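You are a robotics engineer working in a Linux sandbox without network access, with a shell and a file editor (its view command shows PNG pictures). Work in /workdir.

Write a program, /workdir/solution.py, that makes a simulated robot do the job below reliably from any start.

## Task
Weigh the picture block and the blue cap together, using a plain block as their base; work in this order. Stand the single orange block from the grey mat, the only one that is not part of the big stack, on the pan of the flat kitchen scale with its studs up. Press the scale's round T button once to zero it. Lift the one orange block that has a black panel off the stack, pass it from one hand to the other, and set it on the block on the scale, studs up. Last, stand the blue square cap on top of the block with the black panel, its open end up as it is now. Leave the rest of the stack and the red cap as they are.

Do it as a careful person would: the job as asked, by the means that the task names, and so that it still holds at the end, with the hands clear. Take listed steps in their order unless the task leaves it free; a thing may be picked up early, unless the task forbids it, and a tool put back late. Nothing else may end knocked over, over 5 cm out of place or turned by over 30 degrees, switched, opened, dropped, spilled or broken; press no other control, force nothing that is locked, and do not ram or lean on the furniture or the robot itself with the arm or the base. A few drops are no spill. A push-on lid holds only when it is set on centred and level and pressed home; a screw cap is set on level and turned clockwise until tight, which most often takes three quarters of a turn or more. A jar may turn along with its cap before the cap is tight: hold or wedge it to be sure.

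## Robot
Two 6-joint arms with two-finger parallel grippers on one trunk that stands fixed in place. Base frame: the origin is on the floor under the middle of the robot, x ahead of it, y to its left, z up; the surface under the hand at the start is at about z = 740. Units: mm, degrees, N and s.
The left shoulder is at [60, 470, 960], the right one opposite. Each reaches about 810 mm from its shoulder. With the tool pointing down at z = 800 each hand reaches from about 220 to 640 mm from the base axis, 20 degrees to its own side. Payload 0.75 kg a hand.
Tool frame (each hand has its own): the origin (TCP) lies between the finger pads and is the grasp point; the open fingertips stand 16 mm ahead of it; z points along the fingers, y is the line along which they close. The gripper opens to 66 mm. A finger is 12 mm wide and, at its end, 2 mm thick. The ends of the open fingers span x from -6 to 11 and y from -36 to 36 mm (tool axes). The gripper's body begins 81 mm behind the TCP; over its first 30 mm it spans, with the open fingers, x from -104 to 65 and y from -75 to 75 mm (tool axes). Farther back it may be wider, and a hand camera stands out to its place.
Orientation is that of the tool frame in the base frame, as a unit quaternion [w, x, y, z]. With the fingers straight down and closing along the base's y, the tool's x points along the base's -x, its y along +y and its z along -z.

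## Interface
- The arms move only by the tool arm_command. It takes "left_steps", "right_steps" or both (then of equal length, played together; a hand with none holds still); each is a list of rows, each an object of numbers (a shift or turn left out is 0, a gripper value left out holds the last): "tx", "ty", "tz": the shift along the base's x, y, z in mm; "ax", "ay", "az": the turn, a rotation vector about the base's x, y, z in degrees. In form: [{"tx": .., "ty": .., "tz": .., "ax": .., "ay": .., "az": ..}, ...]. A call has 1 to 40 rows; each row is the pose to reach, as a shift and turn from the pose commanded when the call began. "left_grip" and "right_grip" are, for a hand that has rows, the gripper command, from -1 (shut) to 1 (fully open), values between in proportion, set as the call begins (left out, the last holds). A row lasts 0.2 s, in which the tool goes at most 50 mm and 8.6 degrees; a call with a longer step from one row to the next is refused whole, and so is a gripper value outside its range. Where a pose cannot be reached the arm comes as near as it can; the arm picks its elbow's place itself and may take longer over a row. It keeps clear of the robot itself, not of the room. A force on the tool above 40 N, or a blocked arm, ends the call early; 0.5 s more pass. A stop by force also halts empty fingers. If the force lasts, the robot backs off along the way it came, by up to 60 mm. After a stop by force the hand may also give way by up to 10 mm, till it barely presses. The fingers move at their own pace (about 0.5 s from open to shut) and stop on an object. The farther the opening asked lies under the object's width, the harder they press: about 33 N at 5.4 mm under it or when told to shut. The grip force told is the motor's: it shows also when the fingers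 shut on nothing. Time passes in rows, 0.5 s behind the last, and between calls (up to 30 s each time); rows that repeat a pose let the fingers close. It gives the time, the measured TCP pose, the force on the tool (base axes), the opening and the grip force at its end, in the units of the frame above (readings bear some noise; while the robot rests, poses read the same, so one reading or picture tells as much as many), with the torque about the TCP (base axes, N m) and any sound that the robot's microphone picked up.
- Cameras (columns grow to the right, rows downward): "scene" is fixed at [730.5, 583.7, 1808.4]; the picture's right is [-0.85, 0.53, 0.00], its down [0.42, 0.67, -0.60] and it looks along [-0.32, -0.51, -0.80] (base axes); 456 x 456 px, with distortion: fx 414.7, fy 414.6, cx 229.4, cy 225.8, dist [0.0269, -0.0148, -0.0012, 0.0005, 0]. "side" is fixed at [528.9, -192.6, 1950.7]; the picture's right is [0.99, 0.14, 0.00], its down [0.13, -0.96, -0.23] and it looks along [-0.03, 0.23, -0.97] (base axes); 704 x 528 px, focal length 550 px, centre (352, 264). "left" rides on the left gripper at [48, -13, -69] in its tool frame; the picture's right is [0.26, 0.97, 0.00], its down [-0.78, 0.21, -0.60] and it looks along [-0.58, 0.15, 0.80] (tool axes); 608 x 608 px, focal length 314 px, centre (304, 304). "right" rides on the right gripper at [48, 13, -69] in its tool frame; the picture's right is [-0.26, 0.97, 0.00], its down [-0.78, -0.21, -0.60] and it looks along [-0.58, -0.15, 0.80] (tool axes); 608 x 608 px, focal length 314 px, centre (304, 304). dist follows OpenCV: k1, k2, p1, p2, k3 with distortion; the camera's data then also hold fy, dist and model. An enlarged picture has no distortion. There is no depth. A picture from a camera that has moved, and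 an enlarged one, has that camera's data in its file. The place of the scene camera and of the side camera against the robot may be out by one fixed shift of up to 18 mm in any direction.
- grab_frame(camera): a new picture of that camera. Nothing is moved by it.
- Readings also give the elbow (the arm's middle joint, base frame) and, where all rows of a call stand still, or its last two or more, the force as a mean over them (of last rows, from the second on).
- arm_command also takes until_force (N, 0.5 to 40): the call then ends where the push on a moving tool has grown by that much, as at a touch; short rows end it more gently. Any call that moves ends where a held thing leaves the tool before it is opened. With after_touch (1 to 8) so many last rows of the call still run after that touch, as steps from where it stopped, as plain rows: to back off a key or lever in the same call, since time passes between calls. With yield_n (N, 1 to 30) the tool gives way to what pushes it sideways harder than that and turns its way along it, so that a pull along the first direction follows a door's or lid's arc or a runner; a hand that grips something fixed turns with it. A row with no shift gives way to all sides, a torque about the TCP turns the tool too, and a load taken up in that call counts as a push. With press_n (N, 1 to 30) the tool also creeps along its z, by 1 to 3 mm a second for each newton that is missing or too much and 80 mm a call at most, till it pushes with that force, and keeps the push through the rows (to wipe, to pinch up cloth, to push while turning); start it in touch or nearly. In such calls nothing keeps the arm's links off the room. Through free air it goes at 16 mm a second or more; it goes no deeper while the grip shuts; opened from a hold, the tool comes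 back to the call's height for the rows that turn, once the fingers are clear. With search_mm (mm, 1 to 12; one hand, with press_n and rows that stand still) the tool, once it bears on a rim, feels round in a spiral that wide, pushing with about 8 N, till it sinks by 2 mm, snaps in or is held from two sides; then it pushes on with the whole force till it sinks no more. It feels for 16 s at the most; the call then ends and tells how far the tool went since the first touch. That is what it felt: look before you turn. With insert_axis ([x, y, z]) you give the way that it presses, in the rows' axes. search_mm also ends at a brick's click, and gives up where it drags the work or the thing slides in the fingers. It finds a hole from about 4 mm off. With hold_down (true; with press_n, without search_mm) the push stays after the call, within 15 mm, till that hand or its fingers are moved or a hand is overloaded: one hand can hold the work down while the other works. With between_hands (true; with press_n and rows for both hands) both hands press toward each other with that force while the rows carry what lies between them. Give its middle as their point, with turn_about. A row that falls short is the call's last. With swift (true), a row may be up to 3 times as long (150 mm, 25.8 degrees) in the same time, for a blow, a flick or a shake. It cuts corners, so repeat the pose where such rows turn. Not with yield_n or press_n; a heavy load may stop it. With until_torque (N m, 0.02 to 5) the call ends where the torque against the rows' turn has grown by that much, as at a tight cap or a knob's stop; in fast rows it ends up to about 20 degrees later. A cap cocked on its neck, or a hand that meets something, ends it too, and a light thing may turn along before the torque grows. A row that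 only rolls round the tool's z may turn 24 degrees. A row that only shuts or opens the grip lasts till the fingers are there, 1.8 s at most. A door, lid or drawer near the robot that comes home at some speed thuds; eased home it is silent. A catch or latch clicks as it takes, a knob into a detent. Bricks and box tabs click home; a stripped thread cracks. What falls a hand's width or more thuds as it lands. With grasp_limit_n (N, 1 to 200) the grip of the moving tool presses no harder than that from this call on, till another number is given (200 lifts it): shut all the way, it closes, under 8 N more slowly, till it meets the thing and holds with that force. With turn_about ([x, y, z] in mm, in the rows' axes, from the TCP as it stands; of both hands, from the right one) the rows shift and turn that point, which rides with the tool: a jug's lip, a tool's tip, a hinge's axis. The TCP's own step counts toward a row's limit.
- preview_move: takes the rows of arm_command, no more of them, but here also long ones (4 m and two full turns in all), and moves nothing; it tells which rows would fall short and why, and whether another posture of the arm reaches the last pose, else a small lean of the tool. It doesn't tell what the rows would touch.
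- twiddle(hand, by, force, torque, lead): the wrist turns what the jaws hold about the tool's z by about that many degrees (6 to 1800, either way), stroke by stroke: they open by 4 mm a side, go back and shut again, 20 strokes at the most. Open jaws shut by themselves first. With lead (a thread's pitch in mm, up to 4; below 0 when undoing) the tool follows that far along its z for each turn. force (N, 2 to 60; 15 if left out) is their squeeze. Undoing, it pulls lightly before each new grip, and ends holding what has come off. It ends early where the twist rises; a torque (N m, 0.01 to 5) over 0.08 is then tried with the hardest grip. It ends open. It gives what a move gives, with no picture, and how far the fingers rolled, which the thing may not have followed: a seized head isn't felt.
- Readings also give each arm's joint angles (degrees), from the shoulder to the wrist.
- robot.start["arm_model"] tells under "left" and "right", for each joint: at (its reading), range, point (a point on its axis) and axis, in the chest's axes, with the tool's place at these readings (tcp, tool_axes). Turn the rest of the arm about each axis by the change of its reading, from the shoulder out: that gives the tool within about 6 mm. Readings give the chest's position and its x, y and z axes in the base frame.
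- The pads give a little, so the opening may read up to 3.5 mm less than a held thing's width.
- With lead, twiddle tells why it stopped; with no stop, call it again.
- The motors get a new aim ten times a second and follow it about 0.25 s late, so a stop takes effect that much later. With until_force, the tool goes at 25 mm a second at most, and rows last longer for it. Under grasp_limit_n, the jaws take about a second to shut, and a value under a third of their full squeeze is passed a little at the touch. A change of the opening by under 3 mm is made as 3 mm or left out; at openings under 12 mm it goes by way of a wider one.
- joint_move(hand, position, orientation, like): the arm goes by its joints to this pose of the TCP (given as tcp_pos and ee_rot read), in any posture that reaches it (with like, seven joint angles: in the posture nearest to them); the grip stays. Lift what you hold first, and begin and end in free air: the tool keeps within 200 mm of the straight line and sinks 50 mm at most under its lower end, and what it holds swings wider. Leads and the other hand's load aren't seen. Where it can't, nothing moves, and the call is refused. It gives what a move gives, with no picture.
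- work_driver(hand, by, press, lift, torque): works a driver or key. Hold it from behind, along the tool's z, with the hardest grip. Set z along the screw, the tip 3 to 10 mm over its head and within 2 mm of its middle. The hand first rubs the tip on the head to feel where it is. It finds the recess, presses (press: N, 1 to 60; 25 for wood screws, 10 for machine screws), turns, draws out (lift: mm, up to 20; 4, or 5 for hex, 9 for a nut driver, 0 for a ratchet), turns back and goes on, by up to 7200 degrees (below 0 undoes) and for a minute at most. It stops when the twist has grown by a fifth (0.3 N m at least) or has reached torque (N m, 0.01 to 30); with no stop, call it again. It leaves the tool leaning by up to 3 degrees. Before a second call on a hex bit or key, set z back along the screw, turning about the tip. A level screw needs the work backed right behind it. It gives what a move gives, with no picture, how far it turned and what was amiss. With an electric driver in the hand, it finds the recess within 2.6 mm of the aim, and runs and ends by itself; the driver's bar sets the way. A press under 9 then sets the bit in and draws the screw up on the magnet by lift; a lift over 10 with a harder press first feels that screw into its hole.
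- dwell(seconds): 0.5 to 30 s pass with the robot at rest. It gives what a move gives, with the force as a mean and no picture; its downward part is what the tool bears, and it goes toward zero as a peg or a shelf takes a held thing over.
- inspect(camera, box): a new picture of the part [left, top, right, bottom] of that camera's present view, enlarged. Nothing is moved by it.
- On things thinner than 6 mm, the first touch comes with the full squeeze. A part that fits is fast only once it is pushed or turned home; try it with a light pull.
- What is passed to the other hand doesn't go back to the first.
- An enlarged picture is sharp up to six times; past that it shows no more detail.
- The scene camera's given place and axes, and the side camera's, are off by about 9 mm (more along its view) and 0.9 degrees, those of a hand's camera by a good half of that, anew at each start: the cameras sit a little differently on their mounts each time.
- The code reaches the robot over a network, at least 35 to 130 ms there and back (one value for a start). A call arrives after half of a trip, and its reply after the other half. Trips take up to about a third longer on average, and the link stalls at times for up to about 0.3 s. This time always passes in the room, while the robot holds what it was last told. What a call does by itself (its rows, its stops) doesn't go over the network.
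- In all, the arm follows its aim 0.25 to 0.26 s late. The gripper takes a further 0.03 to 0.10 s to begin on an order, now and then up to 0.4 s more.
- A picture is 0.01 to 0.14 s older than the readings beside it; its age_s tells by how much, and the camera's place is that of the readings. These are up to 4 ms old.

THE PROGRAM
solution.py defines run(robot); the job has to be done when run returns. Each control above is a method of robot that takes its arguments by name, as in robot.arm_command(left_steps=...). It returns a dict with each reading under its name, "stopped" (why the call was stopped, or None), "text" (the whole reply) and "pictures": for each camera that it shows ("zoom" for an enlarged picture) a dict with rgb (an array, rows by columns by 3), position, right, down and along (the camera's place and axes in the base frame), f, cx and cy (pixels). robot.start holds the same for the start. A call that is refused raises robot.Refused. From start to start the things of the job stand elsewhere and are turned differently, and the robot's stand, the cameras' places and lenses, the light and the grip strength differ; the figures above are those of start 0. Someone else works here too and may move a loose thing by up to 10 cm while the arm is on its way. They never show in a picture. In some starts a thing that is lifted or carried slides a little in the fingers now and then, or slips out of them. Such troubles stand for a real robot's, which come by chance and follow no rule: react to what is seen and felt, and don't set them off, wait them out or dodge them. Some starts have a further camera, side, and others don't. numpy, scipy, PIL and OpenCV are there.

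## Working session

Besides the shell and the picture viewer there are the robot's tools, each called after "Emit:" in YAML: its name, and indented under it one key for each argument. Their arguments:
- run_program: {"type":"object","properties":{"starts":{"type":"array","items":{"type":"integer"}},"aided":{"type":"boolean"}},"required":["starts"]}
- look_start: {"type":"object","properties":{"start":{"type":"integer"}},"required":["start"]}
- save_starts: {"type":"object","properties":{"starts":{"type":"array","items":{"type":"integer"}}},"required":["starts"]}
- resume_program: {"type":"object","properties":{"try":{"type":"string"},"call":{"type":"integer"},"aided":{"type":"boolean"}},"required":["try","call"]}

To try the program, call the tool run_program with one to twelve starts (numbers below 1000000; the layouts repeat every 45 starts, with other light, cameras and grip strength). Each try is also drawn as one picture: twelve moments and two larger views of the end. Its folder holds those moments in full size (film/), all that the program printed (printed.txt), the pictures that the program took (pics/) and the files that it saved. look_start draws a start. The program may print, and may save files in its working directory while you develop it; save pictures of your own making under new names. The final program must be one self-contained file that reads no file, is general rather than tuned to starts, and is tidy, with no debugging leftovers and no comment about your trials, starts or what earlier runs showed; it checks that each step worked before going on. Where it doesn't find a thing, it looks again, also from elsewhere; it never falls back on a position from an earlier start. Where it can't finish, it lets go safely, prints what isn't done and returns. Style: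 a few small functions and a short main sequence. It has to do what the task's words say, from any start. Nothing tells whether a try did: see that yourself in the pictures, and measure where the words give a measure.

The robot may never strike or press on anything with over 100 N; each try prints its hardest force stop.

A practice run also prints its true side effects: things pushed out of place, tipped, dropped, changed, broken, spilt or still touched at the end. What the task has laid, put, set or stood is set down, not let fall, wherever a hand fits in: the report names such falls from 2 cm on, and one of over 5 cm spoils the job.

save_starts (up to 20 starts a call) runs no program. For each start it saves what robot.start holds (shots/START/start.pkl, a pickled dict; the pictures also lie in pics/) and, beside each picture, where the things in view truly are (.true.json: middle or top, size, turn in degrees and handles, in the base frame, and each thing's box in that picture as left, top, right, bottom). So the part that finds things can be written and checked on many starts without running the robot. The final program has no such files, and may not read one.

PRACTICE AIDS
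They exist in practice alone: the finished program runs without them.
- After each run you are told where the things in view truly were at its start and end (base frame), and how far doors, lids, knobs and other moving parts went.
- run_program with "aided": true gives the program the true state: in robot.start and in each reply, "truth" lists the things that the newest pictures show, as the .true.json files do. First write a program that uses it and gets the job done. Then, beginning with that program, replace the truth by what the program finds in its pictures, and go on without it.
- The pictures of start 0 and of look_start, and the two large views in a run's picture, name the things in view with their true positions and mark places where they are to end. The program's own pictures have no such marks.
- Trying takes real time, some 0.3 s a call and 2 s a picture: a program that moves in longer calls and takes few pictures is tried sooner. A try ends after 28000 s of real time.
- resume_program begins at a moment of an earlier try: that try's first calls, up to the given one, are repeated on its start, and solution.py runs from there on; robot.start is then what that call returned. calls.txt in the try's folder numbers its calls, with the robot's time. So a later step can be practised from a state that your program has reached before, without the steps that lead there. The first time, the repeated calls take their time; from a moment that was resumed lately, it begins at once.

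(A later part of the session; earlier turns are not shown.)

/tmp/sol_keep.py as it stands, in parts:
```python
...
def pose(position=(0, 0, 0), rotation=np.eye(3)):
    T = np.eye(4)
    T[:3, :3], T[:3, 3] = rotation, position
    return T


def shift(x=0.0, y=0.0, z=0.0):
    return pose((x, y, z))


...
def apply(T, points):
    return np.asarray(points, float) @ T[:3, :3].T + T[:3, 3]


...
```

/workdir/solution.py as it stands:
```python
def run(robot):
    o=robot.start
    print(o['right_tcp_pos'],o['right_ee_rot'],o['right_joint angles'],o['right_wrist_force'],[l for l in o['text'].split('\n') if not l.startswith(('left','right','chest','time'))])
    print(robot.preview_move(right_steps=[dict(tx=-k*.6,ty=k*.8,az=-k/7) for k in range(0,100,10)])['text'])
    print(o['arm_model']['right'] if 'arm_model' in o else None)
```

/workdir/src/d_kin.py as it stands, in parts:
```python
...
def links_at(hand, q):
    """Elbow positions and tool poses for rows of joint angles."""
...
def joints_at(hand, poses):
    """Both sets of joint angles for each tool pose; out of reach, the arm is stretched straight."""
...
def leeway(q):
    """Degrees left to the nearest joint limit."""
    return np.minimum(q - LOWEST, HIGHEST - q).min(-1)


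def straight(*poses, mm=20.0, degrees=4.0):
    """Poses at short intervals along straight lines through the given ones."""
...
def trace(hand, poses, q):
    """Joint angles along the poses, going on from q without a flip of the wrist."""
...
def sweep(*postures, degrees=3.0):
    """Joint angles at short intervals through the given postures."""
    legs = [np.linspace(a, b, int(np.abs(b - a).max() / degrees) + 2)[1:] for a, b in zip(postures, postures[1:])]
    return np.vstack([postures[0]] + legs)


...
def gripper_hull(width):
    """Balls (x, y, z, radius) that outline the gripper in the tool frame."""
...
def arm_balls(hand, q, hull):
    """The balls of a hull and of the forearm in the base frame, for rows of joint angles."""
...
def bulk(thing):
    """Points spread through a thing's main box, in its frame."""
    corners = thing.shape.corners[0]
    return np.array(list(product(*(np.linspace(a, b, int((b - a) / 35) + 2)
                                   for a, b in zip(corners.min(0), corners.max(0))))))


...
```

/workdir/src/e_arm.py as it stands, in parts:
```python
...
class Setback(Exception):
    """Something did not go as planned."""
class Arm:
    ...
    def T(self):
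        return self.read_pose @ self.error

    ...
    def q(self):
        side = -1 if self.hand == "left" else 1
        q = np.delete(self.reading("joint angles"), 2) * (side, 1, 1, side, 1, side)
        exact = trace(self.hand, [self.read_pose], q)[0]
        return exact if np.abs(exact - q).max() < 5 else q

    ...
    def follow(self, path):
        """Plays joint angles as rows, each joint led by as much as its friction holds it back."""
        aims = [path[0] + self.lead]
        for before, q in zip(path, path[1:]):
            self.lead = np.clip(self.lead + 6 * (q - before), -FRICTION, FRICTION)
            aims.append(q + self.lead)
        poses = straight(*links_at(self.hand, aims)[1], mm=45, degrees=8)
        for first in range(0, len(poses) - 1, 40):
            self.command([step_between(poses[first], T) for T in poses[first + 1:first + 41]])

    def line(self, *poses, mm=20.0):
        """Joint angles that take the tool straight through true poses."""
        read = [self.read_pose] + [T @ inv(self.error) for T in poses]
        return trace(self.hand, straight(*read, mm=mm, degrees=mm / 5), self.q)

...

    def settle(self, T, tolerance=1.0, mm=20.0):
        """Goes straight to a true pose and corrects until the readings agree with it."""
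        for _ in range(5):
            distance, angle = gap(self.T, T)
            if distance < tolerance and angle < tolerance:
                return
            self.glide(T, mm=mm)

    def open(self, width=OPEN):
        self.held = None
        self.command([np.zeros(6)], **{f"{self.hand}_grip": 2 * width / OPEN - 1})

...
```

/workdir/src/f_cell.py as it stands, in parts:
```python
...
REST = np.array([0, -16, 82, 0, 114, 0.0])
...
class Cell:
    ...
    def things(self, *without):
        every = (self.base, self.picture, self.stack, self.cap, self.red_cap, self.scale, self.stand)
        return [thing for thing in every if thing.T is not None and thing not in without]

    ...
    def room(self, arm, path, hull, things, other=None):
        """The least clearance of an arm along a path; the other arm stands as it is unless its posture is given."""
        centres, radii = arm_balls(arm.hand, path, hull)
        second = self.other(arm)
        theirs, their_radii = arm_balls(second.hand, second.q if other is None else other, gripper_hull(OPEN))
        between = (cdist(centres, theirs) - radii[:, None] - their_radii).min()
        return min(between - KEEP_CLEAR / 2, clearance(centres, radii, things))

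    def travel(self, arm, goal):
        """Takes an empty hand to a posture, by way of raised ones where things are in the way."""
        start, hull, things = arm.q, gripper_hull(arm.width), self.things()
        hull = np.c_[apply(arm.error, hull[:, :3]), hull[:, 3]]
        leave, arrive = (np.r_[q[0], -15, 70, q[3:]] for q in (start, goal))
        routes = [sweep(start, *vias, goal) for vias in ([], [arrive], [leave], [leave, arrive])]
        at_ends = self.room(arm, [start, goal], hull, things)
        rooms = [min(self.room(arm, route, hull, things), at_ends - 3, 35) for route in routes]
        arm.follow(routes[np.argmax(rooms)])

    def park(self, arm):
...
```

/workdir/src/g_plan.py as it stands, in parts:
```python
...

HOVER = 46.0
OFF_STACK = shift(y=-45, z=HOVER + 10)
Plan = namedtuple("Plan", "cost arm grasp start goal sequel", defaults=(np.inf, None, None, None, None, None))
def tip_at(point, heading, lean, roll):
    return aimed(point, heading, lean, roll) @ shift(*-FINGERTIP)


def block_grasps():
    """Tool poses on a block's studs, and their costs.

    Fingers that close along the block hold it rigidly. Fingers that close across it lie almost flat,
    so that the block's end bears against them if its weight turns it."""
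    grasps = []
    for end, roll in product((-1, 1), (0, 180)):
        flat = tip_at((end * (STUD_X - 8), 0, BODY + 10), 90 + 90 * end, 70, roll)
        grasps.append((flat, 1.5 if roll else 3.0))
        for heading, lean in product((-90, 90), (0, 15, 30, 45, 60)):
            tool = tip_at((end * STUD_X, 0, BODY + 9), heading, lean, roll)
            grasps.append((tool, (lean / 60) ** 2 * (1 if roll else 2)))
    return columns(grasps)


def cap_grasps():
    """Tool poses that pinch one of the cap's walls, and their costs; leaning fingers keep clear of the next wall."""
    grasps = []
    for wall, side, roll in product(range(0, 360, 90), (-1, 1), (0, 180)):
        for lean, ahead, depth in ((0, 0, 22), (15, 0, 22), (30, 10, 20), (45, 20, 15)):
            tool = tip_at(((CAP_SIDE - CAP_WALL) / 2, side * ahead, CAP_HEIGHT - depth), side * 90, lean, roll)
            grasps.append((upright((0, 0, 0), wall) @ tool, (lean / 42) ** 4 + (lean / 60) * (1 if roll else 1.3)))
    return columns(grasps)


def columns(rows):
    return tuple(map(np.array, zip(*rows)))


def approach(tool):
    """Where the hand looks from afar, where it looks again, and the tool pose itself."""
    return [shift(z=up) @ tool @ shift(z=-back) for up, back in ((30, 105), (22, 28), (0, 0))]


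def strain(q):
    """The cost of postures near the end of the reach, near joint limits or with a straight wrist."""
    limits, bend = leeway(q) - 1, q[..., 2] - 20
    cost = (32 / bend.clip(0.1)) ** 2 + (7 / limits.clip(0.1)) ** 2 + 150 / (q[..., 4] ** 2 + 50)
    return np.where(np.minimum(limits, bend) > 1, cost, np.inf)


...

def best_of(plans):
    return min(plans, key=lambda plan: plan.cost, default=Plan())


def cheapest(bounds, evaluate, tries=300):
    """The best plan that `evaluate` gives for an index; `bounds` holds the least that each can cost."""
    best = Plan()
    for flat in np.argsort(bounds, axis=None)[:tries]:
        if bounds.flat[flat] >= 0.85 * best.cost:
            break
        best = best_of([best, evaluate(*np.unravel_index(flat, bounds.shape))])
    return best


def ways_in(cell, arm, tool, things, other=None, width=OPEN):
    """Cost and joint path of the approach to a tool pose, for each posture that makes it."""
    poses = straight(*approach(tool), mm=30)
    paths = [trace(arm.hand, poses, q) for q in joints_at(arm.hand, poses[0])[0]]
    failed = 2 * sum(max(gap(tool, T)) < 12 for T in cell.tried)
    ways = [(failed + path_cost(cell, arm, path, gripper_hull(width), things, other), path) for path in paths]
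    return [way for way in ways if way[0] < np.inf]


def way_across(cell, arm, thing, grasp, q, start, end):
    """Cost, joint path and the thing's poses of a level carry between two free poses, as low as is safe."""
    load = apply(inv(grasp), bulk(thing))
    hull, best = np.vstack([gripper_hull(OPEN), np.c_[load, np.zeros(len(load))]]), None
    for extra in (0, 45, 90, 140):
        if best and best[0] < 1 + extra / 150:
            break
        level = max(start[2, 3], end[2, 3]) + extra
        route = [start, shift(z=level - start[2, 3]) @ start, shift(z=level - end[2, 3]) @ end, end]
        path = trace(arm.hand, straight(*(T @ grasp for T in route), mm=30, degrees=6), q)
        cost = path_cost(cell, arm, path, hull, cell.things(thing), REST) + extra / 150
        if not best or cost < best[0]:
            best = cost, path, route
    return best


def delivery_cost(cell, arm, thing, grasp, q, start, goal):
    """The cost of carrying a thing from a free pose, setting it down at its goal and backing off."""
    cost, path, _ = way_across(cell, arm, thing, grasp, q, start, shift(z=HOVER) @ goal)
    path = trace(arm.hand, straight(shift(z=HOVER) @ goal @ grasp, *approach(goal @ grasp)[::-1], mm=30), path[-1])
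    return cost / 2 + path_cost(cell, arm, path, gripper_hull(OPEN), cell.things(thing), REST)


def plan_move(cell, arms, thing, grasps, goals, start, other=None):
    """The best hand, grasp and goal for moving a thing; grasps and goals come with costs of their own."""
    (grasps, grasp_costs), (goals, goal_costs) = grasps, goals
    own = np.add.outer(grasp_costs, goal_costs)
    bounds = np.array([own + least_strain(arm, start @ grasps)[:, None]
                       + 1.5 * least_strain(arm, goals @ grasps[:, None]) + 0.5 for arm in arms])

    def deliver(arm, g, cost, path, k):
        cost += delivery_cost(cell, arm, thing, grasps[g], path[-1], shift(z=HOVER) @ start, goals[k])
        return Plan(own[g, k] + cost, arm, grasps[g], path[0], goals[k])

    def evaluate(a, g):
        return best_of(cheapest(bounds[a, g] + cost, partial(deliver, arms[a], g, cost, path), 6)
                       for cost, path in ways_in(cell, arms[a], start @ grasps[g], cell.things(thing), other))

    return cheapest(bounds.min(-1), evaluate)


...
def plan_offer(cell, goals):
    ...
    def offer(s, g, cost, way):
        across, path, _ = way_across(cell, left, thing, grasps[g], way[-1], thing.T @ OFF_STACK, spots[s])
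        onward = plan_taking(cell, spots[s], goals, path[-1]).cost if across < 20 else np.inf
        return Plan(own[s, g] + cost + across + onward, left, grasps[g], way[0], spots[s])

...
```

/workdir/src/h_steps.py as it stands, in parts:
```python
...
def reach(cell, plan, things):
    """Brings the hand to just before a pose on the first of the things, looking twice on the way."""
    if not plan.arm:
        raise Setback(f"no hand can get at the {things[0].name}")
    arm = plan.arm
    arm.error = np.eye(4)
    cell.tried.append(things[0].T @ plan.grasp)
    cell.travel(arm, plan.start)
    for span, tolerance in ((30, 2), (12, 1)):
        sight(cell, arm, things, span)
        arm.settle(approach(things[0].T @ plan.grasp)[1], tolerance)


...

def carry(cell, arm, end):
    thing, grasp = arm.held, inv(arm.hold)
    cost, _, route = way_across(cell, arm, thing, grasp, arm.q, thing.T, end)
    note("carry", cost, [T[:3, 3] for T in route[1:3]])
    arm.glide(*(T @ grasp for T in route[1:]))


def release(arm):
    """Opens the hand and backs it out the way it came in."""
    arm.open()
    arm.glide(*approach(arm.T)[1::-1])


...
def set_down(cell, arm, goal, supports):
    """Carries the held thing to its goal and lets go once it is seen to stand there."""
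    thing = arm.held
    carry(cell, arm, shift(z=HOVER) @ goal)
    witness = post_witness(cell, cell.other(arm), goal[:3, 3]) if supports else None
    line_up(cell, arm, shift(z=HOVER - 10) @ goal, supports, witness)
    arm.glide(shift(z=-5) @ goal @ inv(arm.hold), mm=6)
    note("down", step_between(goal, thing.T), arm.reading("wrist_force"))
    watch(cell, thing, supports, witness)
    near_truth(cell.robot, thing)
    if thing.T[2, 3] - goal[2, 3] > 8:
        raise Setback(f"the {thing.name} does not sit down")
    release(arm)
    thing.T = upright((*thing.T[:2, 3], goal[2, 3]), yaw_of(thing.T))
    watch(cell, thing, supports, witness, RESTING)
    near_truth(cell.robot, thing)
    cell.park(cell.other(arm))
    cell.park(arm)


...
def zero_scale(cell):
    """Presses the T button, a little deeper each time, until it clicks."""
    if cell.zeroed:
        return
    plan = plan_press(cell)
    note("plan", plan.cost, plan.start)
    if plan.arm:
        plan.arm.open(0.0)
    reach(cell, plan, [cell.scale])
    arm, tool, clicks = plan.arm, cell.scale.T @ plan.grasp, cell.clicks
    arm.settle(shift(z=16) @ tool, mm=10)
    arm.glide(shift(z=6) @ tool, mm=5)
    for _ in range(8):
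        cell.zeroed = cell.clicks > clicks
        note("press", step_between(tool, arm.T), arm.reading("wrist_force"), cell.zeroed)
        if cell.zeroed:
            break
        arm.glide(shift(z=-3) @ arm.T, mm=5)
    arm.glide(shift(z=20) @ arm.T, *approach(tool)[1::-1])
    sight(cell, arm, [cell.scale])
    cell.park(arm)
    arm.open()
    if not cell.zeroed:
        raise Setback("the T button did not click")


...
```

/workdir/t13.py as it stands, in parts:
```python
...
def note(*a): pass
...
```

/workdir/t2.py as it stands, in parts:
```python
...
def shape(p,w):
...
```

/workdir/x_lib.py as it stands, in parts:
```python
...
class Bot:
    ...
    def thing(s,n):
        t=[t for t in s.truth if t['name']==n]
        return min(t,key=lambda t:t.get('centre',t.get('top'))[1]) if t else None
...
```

View /workdir/v/a.png

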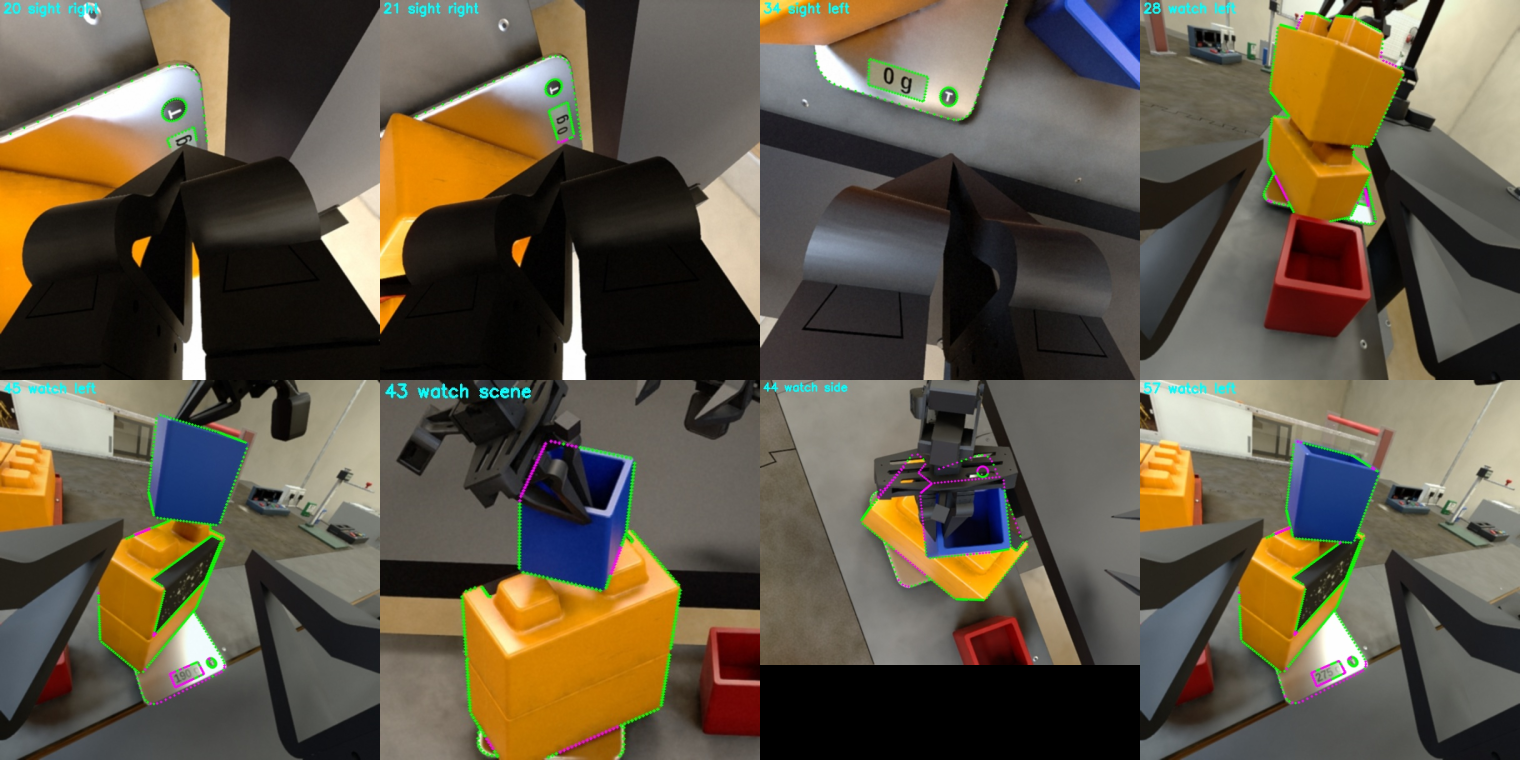

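```bash
cd /workdir && python3 - <<'E'
s=open('src/e_arm.py').read()
a=s.index('    def line(');b=s.index('    def settle(')
s=s[:a]+'''    def postures(self, T):
        """Both sets of joint angles for a true tool pose."""
        return joints_at(self.hand, T @ inv(self.error))[0]

    def line(self, q, *poses, mm=20.0):
        """Joint angles that take the tool from a posture straight through true poses."""
        read = [links_at(self.hand, q)[1][0]] + [T @ inv(self.error) for T in poses]
        return trace(self.hand, straight(*read, mm=mm, degrees=mm / 5), q)

    def balls(self, path, hull):
        return arm_balls(self.hand, path, np.c_[apply(self.error, hull[:, :3]), hull[:, 3]])

    def glide(self, *poses, mm=20.0):
        self.follow(self.line(self.q, *poses, mm=mm))

'''+s[b:]
s=s.replace('''for T in poses[first + 1:first + 41]])
''','''for T in poses[first + 1:first + 41]])
        distance, angle = gap(self.read_pose, links_at(self.hand, path[-1])[1][0])
        if distance > 35 or angle > 12:
            raise Setback(f"the {self.hand} arm fell short by {distance:.0f} mm and {angle:.0f} degrees")
''')
open('src/e_arm.py','w').write(s)

s=open('src/f_cell.py').read()
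s=s.replace("centres, radii = arm_balls(arm.hand, path, hull)","centres, radii = arm.balls(path, hull)")
s=s.replace("arm_balls(second.hand, second.q if other is None else other, gripper_hull(OPEN))","second.balls(second.q if other is None else other, gripper_hull(OPEN))")
s=s.replace("        hull = np.c_[apply(arm.error, hull[:, :3]), hull[:, 3]]\n","")
s=s.replace('''        arm.follow(routes[np.argmax(rooms)])
''','''        note("travel", arm.hand, rooms, at_ends)
        arm.follow(routes[np.argmax(rooms)])
        arm.error = np.eye(4)
''')
open('src/f_cell.py','w').write(s)

s=open('src/g_plan.py').read()
s=s.replace("HOVER = 46.0","HOVER, SAG = 70.0, 20.0").replace("shift(y=-45, z=HOVER + 10)","shift(y=-45, z=HOVER)")
a=s.index('def block_grasps');b=s.index('def cap_grasps')
s=s[:a]+'''def block_grasps():
    """Tool poses on a block's studs, and their costs: fingers that close along the block hold it more rigidly."""
    grasps = []
    for end, roll in product((-1, 1), (0, 180)):
        for lean, cost in ((70, 1.5), (55, 2.0), (40, 3.0)):
            tool = tip_at((end * (STUD_X - 9), 0, BODY + 10), 90 + 90 * end, lean, roll)
            grasps.append((tool, cost if roll else cost + 1.5))
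        for heading, lean in product((-90, 90), (0, 15, 30, 45, 60)):
            tool = tip_at((end * STUD_X, 0, BODY + 9), heading, lean, roll)
            grasps.append((tool, (lean / 60) ** 2 * (1 if roll else 2)))
    return columns(grasps)


'''+s[b:]
a=s.index('def strain');b=s.index('def best_of')
s=s[:a]+'''def strain(q, swinging=False):
    """The cost of postures near the end of the reach, near joint limits or, on a straight line, with a flat wrist."""
    cost = (32 / (q[..., 2] - 20).clip(1e-3)) ** 2 + (8 / (leeway(q) - 1).clip(1e-3)) ** 2
    return cost if swinging else cost + (13 / np.abs(q[..., 4]).clip(1e-3)) ** 3


def least_strain(arm, tools):
    return strain(joints_at(arm.hand, tools)).min(1).reshape(np.shape(tools)[:-2])


def crowding(room):
    return (14 / room) ** 2 if room > 1 else np.inf


def path_cost(cell, arm, path, hull, things, other=None, swinging=False):
    cost = strain(path, swinging).max()
    if cost > 100 or np.abs(np.diff(path, axis=0)).max(initial=0) > 25:
        return np.inf
    return cost + crowding(cell.room(arm, path, hull, things, other))


'''+s[b:]
s=s.replace("if bounds.flat[flat] >= 0.85 * best.cost:","if bounds.flat[flat] >= min(0.85 * best.cost, 200):")
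a=s.index('def ways_in');b=s.index('def plan_move')
s=s[:a]+'''def ways_in(cell, arm, tool, things, other=None, width=OPEN):
    """Cost and joint path of the approach to a tool pose, for each posture that makes it."""
    afar, *closer = approach(tool)
    failed = 2 * sum(max(gap(tool, T)) < 12 for T in cell.tried)
    paths = [arm.line(q, *closer, mm=30) for q in arm.postures(afar)]
    ways = [(failed + path_cost(cell, arm, path, gripper_hull(width), things, other), path) for path in paths]
    return [way for way in ways if way[0] < np.inf]


def way_across(cell, arm, thing, grasp, q, start, end):
    """Cost and joint path of a carry: up as little as is safe, across in a straight line or a swing, and down."""
    load = bulk(thing)
    load = apply(inv(grasp), np.where(load * (0, 0, 1) == 0, load - (0, 0, SAG), load))
    hull, best = np.vstack([gripper_hull(OPEN), np.c_[load, np.zeros(len(load))]]), (np.inf, None)
    for swinging, extra in product((False, True), (0, 45, 90, 140)):
        own = extra / 150 + swinging
        if own + 1 > best[0]:
            continue
        up, over = (shift(z=max(start[2, 3], end[2, 3]) + extra - T[2, 3]) @ T @ grasp for T in (start, end))
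        rise = arm.line(q, up, mm=30)
        middles = [sweep(rise[-1], goal) for goal in arm.postures(over)] if swinging else [arm.line(rise[-1], over, mm=30)]
        for middle in middles:
            path = np.vstack([rise, middle[1:], arm.line(middle[-1], end @ grasp, mm=30)[1:]])
            tilt = max(map(tilt_of, links_at(arm.hand, middle)[1] @ arm.error @ inv(grasp))) if swinging else 0
            cost = own + (tilt / 20) ** 2 + path_cost(cell, arm, path[2:], hull, cell.things(thing), REST, swinging)
            best = (cost, path) if cost < best[0] else best
    return best


def delivery_cost(cell, arm, thing, grasp, q, start, goal):
    """The cost of carrying a thing from a free pose, setting it down at its goal and backing off."""
    cost, path = way_across(cell, arm, thing, grasp, q, start, shift(z=HOVER) @ goal)
    if cost == np.inf:
        return cost
    path = arm.line(path[-1], *approach(goal @ grasp)[::-1], mm=30)
    return cost / 2 + path_cost(cell, arm, path, gripper_hull(OPEN), cell.things(thing), REST)


'''+s[b:]
s=s.replace("across, path, _ = way_across(cell, left, thing, grasps[g], way[-1], thing.T @ OFF_STACK, spots[s])","across, path = way_across(cell, left, thing, grasps[g], way[-1], thing.T @ OFF_STACK, spots[s])")
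s=s.replace("load = apply(inv(grasp), np.where(load * (0, 0, 1) == 0, load - (0, 0, SAG), load))","load[load[:, 2] < 1, 2] = -SAG\n    load = apply(inv(grasp), load)")
s=s.replace("rise = arm.line(q, up, mm=30)","rise = arm.line(q, start @ grasp, up, mm=30)")
s=s.replace("path_cost(cell, arm, path[2:], hull, cell.things(thing), REST, swinging)","path_cost(cell, arm, path[free:], hull, cell.things(thing), REST, swinging)")
s=s.replace("    for swinging, extra in product((False, True)","    free = len(arm.line(q, start @ grasp, mm=30)) + 1\n    for swinging, extra in product((False, True)")
open('src/g_plan.py','w').write(s)

s=open('src/h_steps.py').read()
a=s.index('def carry');b=s.index('def release')
s=s[:a]+'''def carry(cell, arm, end):
    cost, path = way_across(cell, arm, arm.held, inv(arm.hold), arm.q, arm.held.T, end)
    if path is None:
        raise Setback(f"there is no way to carry the {arm.held.name}")
    note("carry", cost, path[0], path[-1], np.abs(path[:, 4]).min())
    arm.follow(sweep(*path, degrees=2.5))


'''+s[b:]
s=s.replace("    arm.error = np.eye(4)\n    cell.tried","    cell.tried").replace("        arm.error = np.eye(4)\n        cell.travel(arm, plan.start)","        cell.travel(arm, plan.start)")
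s=s.replace("shift(z=HOVER - 10) @ goal","shift(z=38) @ goal")
s=s.replace('''        if cell.zeroed:
            break
        arm.glide(shift(z=-3) @ arm.T, mm=5)
''','''        arm.glide(shift(z=-3) @ arm.T, mm=5)
        if cell.zeroed:
            break
    cell.zeroed = cell.clicks > clicks
''')
open('src/h_steps.py','w').write(s)
E
(OMP_NUM_THREADS=1 python3 t13.py 0 15 > /tmp/a.txt &  OMP_NUM_THREADS=1 python3 t13.py 15 30 > /tmp/b.txt; wait); cat /tmp/a.txt /tmp/b.txt | cut -c1-170 | sed 's/| press [^|]*//'
```

```text
 0 base 3.2 r a70u [10  0] 99 (1s) | pass 7.6 l a70u [540 -30 860] -75 1.9 r s45u (11s) | cap 3.7 r s30u (4s)
 1 base 5.6 r s60u [ 0 15] 119 (3s) | pass 19.7 l a70u [540  50 790] -75 15.4 r s60u (155s) | cap 3.9 l a45d (4s)
 2 base 3.0 r s60u [10  0] 119 (1s) | pass 6.8 l a70u [ 470 -110  790] -29 3.3 r s60u (4s) | cap 6.0 r s0 via (30s)
 3 base 2.0 r s15u [10  0] 109 (4s) | pass 6.7 l a70u [540 -30 790] -75 2.4 r s45u (5s) | cap 2.3 r s30d (9s)
 4 base 1.1 r s15d [10  0] 109 (1s) | pass 6.6 l a70u [470 -30 790] -75 1.6 r s30u (2s) | cap 1.9 r s30u (14s)
 5 base 2.4 r s45u [0 0] 100 (1s) | pass 8.4 l a70u [540  50 860] -75 2.8 r s60u (14s) | cap NONE (23s)
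 6 base 1.6 r s15d [10  0] 109 (5s) | pass 6.3 l a70u [470 -30 790] -75 1.6 r s30u (0s) | cap 2.1 r a30d (9s)
 7 base 4.4 r a70u [10  0] 79 (1s) | pass 8.7 l a70u [470 -30 860] -75 3.4 r a70u (2s) | cap 3.2 l s30u (5s)
 8 base 2.2 r s30d [10  0] 109 (6s) | pass 6.9 l a70u [540 -30 790] -75 1.9 r s45u (3s) | cap 3.5 r s30u (6s)
 9 base 2.0 r s30d [10  0] 109 (6s) | pass 6.7 l a70u [540 -30 790] -75 1.9 r s45u (4s) | cap 3.8 r a45u (8s)
10 base 2.6 r s45u [10  0] 119 (1s) | pass 7.3 l a70u [540 -30 790] -75 2.6 r s60u (3s) | cap 5.4 l s45u (2s)
11 base 3.9 r a70u [18  0] 89 (1s) | pass 9.0 l a70u [470 -30 860] -75 3.6 r a70u (2s) | cap 5.6 r a0 via (31s)
12 base 3.6 r a70u [18 15] 119 (2s) | pass 6.9 l a70u [540 -30 790] -75 2.0 r s45u (4s) | cap 4.4 r s45u (3s)
13 base 6.6 r a70d [10  0] 89 (4s) | pass 9.9 l a70u [470 -30 940] -75 4.4 r a70u (6s) | cap 6.4 r s0 via (44s)
14 base 1.6 r s0 [10  0] 100 (6s) | pass 6.7 l a70u [540 -30 790] -75 2.4 r s45u (5s) | cap 2.4 r s30d (9s)
15 base 1.3 r s15u [10  0] 100 (2s) | pass 7.8 l a70u [540 -30 790] -75 2.5 r s45u (12s) | cap 3.7 r a45u (6s)
16 base 2.9 r s60u [10  0] 119 (1s) | pass 8.0 l a70u [470 -30 790] -29 4.7 r s60u (3s) | cap 3.0 l a30u (5s)
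17 base 1.3 r s15u [10  0] 109 (2s) | pass 6.7 l a70u [540 -30 790] -75 2.0 r s45u (3s) | cap 3.1 r s30d (6s)
18 base 2.6 r a70u [0 0] 100 (1s) | pass 7.5 l a70u [540 -30 790] -75 2.0 r s45u (4s) | cap 3.8 r a45u (3s)
19 base 2.7 r s45u [0 0] 109 (1s) | pass 9.1 l a55u [ 470 -110  790] -29 3.7 r s60u (5s) | cap 6.0 r a0 via (31s)
20 base 3.0 r s60u [0 0] 109 (4s) | pass 7.7 l a70u [ 540 -110  860] -29 3.2 r s60u (24s) | cap 11.8 r s0 via (27s)
21 base 4.2 r a70d [10  0] 99 (1s) | pass 7.3 l a70u [540 -30 790] -75 2.7 r s45u (4s) | cap 16.8 r s45u (25s)
22 base 2.5 r s30d [10  0] 109 (7s) | pass 6.8 l a70u [ 470 -110  790] -29 3.0 r s60u (6s) | cap 31.8 r a45u (22s)
23 base 1.4 r s0 [10  0] 109 (1s) | pass 6.6 l a70u [470 -30 790] -75 1.6 r s30u (2s) | cap 2.2 r a30u (11s)
24 base 3.4 r a70u [0 0] 99 (1s) | pass 8.3 l a70u [540  50 860] -75 2.8 r s60u (14s) | cap 5.8 l s45u (3s)
25 base 5.6 r s60u via [400.  40.] -90 1.1 l s15d [18  0] 69 (20s) | pass 16.1 l a55d [470 -30 790] -75 10.8 r a70u (20s) | cap 1.7 l s15u (6s)
26 base 1.3 r s15u [10  0] 100 (2s) | pass 7.5 l a70u [540 -30 860] -75 1.8 r s45u (10s) | cap 3.5 r s30d (4s)
27 base 2.4 r s45u [0 0] 99 (1s) | pass 7.8 l a70u [540 -30 790] -75 2.1 r s45u (6s) | cap 7.1 r s45d (31s)
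28 base 2.6 r s45u [10  0] 119 (1s) | pass 8.7 l a55u [ 470 -110  790] -29 3.4 r s60u (4s) | cap 6.0 r s0 via (35s)
29 base 2.6 r s45u [10  0] 109 (1s) | pass 8.4 l a70u [470 -30 940] -75 2.7 r s60u (28s) | cap 9.2 r a0 via (47s)
```

```bash
cd /workdir; ls; wc -l src/*.py x_dev.py; cat mk.sh; cat src/a_geom.py src/b_shapes.py
```

```text
dev.py
last.sh
log.txt
mk.sh
mont.py
ov.sh
pics
rect.py
runs
shots
solution.py
src
start0
t1.py
t10.py
t11.py
t12.py
t13.py
t14.py
t15.py
t16.py
t17.py
t2.py
t3.py
t4.py
t5.py
t6.py
t7.py
t7b.py
t8.py
t9.py
t9b.py
tab.py
tab2.py
u.py
v
x1.py
x2.py
x3.py
x4.py
x5.py
x6.py
x7.py
x_dev.py
x_lib.py
x_none.py
   69 src/a_geom.py
  130 src/b_shapes.py
  234 src/c_vision.py
  108 src/d_kin.py
  124 src/e_arm.py
  204 src/f_cell.py
  256 src/g_plan.py
  221 src/h_steps.py
   43 x_dev.py
 1389 total
#!/bin/bash
cat src/*.py "$@" > solution.py; python3 -c "import solution"
"""Weigh the picture block and the blue cap on a plain block that stands on the scale.

Units are mm and degrees; poses are 4 x 4 matrices in the robot's base frame.
A thing's frame has its origin in the middle of its foot, z up and x along its length.
"""
from collections import namedtuple
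from functools import cache, partial
from itertools import product

import cv2
import numpy as np
from scipy.spatial.distance import cdist
from scipy.spatial.transform import Rotation

# ---------------------------------------------------------------- geometry

inv, norm = np.linalg.inv, np.linalg.norm


def rot(axes, angles):
    return Rotation.from_euler(axes, angles, degrees=True).as_matrix()


def pose(position=(0, 0, 0), rotation=np.eye(3)):
    T = np.eye(4)
    T[:3, :3], T[:3, 3] = rotation, position
    return T


def shift(x=0.0, y=0.0, z=0.0):
    return pose((x, y, z))


def upright(position, yaw):
    return pose(position, rot("z", yaw))


def yaw_of(T):
    return np.degrees(np.arctan2(T[1, 0], T[0, 0]))


def tilt_of(T):
    return np.degrees(np.arccos(np.clip(T[2, 2], -1, 1)))


def apply(T, points):
    return np.asarray(points, float) @ T[:3, :3].T + T[:3, 3]


def unit(v):
    return v / np.maximum(norm(v, axis=-1, keepdims=True), 1e-9)


def step_between(A, B):
    """Shift and rotation vector, in base axes, that take pose A to pose B."""
    turn = Rotation.from_matrix(B[:3, :3] @ A[:3, :3].T).as_rotvec(degrees=True)
    return np.r_[B[:3, 3] - A[:3, 3], turn]


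def stepped(A, step):
    return pose(A[:3, 3] + step[:3], Rotation.from_rotvec(step[3:], degrees=True).as_matrix() @ A[:3, :3])


def gap(A, B):
    """Distance and angle between two poses."""
    step = step_between(A, B)
    return norm(step[:3]), norm(step[3:])


# ---------------------------------------------------------------- shapes of the things

TABLE = 740.0
LENGTH, WIDTH, BODY, STUD_TOP, STUD_X = 203.0, 101.0, 102.0, 127.0, 50.8
CAP_SIDE, CAP_HEIGHT, CAP_WALL = 86.0, 94.0, 9.0
SCALE_HEIGHT = 18.0
PAN, DISPLAY, BUTTON = (18.0, 0.0, 18.0), (-86.0, 0.0, 18.0), (-86.0, -55.0, 21.0)
STACK_FOOT = TABLE + 57.0 + BODY
ORANGE, BLUE, RED, GREEN, DARKER, ANY = range(6)


class Shape:
    """Rounded, tapered boxes and flat marks, with sample points along their edges."""

    def __init__(self, colour):
        self.colour = colour
        self.planes, self.corners = np.zeros((0, 6, 4)), np.zeros((0, 8, 3))
        self.edges = np.zeros((0, 16))

    def add_edge(self, a, b, face, other, radius, colour, mark, spacing):
        count = max(2, int(norm(b - a) / spacing))
        points = a + np.outer((np.arange(count) + 0.5) / count, b - a)
        owner = -1 if mark else len(self.planes)
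        rest = np.r_[unit(b - a), face, other, radius, colour, mark, owner]
        self.edges = np.vstack([self.edges, np.c_[points, np.tile(rest, (count, 1))]])

    def add_box(self, foot, base, top, height, radius, spacing=5.0):
        """A box from a rectangle `base` around `foot` up to a rectangle `top`."""
        ring = np.array([(1, 1), (-1, 1), (-1, -1), (1, -1)])
        v = np.vstack([np.c_[ring * (np.array(size) / 2 - radius), [z] * 4]
                       for size, z in ((base, radius), (top, height - radius))]) + foot
        faces = [(3, 2, 1, 0), (4, 5, 6, 7)] + [(i, (i + 1) % 4, (i + 1) % 4 + 4, i + 4) for i in range(4)]
        normals = [unit(np.cross(v[f[1]] - v[f[0]], v[f[2]] - v[f[1]])) for f in faces]
        for i, j in product(range(6), repeat=2):
            shared = sorted(set(faces[i]) & set(faces[j]))
            if i < j and len(shared) == 2 and spacing:
                self.add_edge(*v[shared], normals[i], normals[j], radius, self.colour, False, spacing)
        planes = [np.r_[n, n @ v[f[0]] + 0.8 * radius] for n, f in zip(normals, faces)]
        self.planes = np.concatenate([self.planes, [planes]])
        self.corners = np.concatenate([self.corners, [v + radius * np.sign(v - v.mean(0))]])
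        return self

    def add_mark(self, points, facing, colour, spacing=4.0):
        """A line on a face; seen from outside, `colour` lies on its left."""
        points = np.array(points, float)
            self.add_edge(a, b, facing, unit(np.cross(b - a, facing)), 0.0, colour, True, spacing)
        return self


def add_block(shape, x=0.0, y=0.0, z=0.0, spacing=5.0):
    shape.add_box((x, y, z), (LENGTH, WIDTH), (LENGTH, WIDTH), BODY, 3.0, spacing)
    for side in (-1, 1):
        shape.add_box((x + side * STUD_X, y, z + BODY - 5), (57.5, 57.5), (48.5, 48.5), STUD_TOP - BODY + 5, 5.0,
                      spacing * 0.7)
    return shape


def picture_block_shape():
    """The black panel covers most of the -y face and a strip of the top."""
    near, far, strip, face = -92.5, 79.5, -30.5, -WIDTH / 2
    shape = add_block(Shape(ORANGE))
    x, y, z = shape.edges[:, :3].T
    shape.edges = shape.edges[~((x > near - 3) & (x < far + 3) & (y < face + 5) & (z < BODY))]
    shape.add_mark([(near, face + 3, BODY), (near, strip, BODY), (far, strip, BODY), (far, face + 3, BODY)],
                   (0, 0, 1), ORANGE, 3.0)
    return shape.add_mark([(far, face, BODY - 3), (far, face, 4), (near, face, 4), (near, face, BODY - 3)],
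                          (0, -1, 0), ORANGE)


def stack_shape():
    """The blocks around the picture block, in its frame."""
    shape = Shape(ORANGE)
    for row, column, level in product(range(4), range(2), range(2)):
        if not (level == 0 and (column == 1 and row < 2 or row == 0)):
            add_block(shape, column * (LENGTH + 2), row * (WIDTH + 2), -level * BODY, 10.0)
    return shape.add_box((102, 660, -160), (410, 600), (410, 600), 390, 0, 0)


def stand_shape():
    """The robot's own stand: its plate, the arms' feet and the mast."""
    shape = Shape(ANY).add_box((-70, 0, TABLE), (470, 1240), (470, 1240), 62, 0, 0)
    for foot, side, height in (((60, 470), 130, 230), ((60, -470), 130, 230), ((-237, 0), 90, 1200)):
        shape.add_box((*foot, TABLE), (side, side), (side, side), height, 0, 0)
    return shape


def cap_shape(colour):
    return Shape(colour).add_box((0, 0, 0), (CAP_SIDE,) * 2, (CAP_SIDE,) * 2, CAP_HEIGHT, 2.5, 4.0)


def scale_shape():
    shape = Shape(ANY).add_box((0, 0, 0), (200, 150), (200, 150), SCALE_HEIGHT - 3, 1.0, 0)
    rim = [(sx * 88 + 20 * np.cos(a), sy * 64 + 20 * np.sin(a), SCALE_HEIGHT - 1)
           for k, (sx, sy) in enumerate([(1, 1), (-1, 1), (-1, -1), (1, -1)])
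           for a in np.radians(90 * k + np.array([0, 30, 60, 90]))]
    window = [np.add(DISPLAY, (x, y, 0)) for x, y in [(12, 30), (-12, 30), (-12, -30), (12, -30), (12, 30)]]
    disc = [np.add(BUTTON, (9 * np.cos(a), 9 * np.sin(a), -1.5)) for a in np.linspace(0, 2 * np.pi, 17)]
    shape.add_mark(rim + rim[:1], (0, 0, 1), ANY, 8.0)
    return shape.add_mark(window, (0, 0, 1), GREEN, 3.0).add_mark(disc, (0, 0, 1), DARKER)


def finger_lines(width):
    """The outline of the two fingers as their camera sees it, in the tool frame."""
    line = np.array([(18.6, 22.0, -30), (9.26, 1.6, 16), (8.9, 0.05, 16), (-0.4, 0, 16), (-16.8, 4.4, -30)])
    line[:, 1] += width / 2
    return line, line[::-1] * (1, -1, 1)


def finger_shape(width, mount):
    """The fingers' outline in the frame of a camera on this mount."""
    shape = Shape(ANY)
    for line in finger_lines(width):
        line = apply(inv(mount), line)
        for a, b in zip(line, line[1:]):
            if norm(b - a) > 3:
                shape.add_mark([a, b], -unit(a + b), ANY, 2.0 if norm(b - a) > 20 else 1.0)
    return shape


class Thing:
    def __init__(self, name, shape, T=None, margin=0.0):
        self.name, self.shape, self.T, self.margin = name, shape, T, margin

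    @property
    def middle(self):
        return apply(self.T, self.shape.corners[0].mean(0))
```

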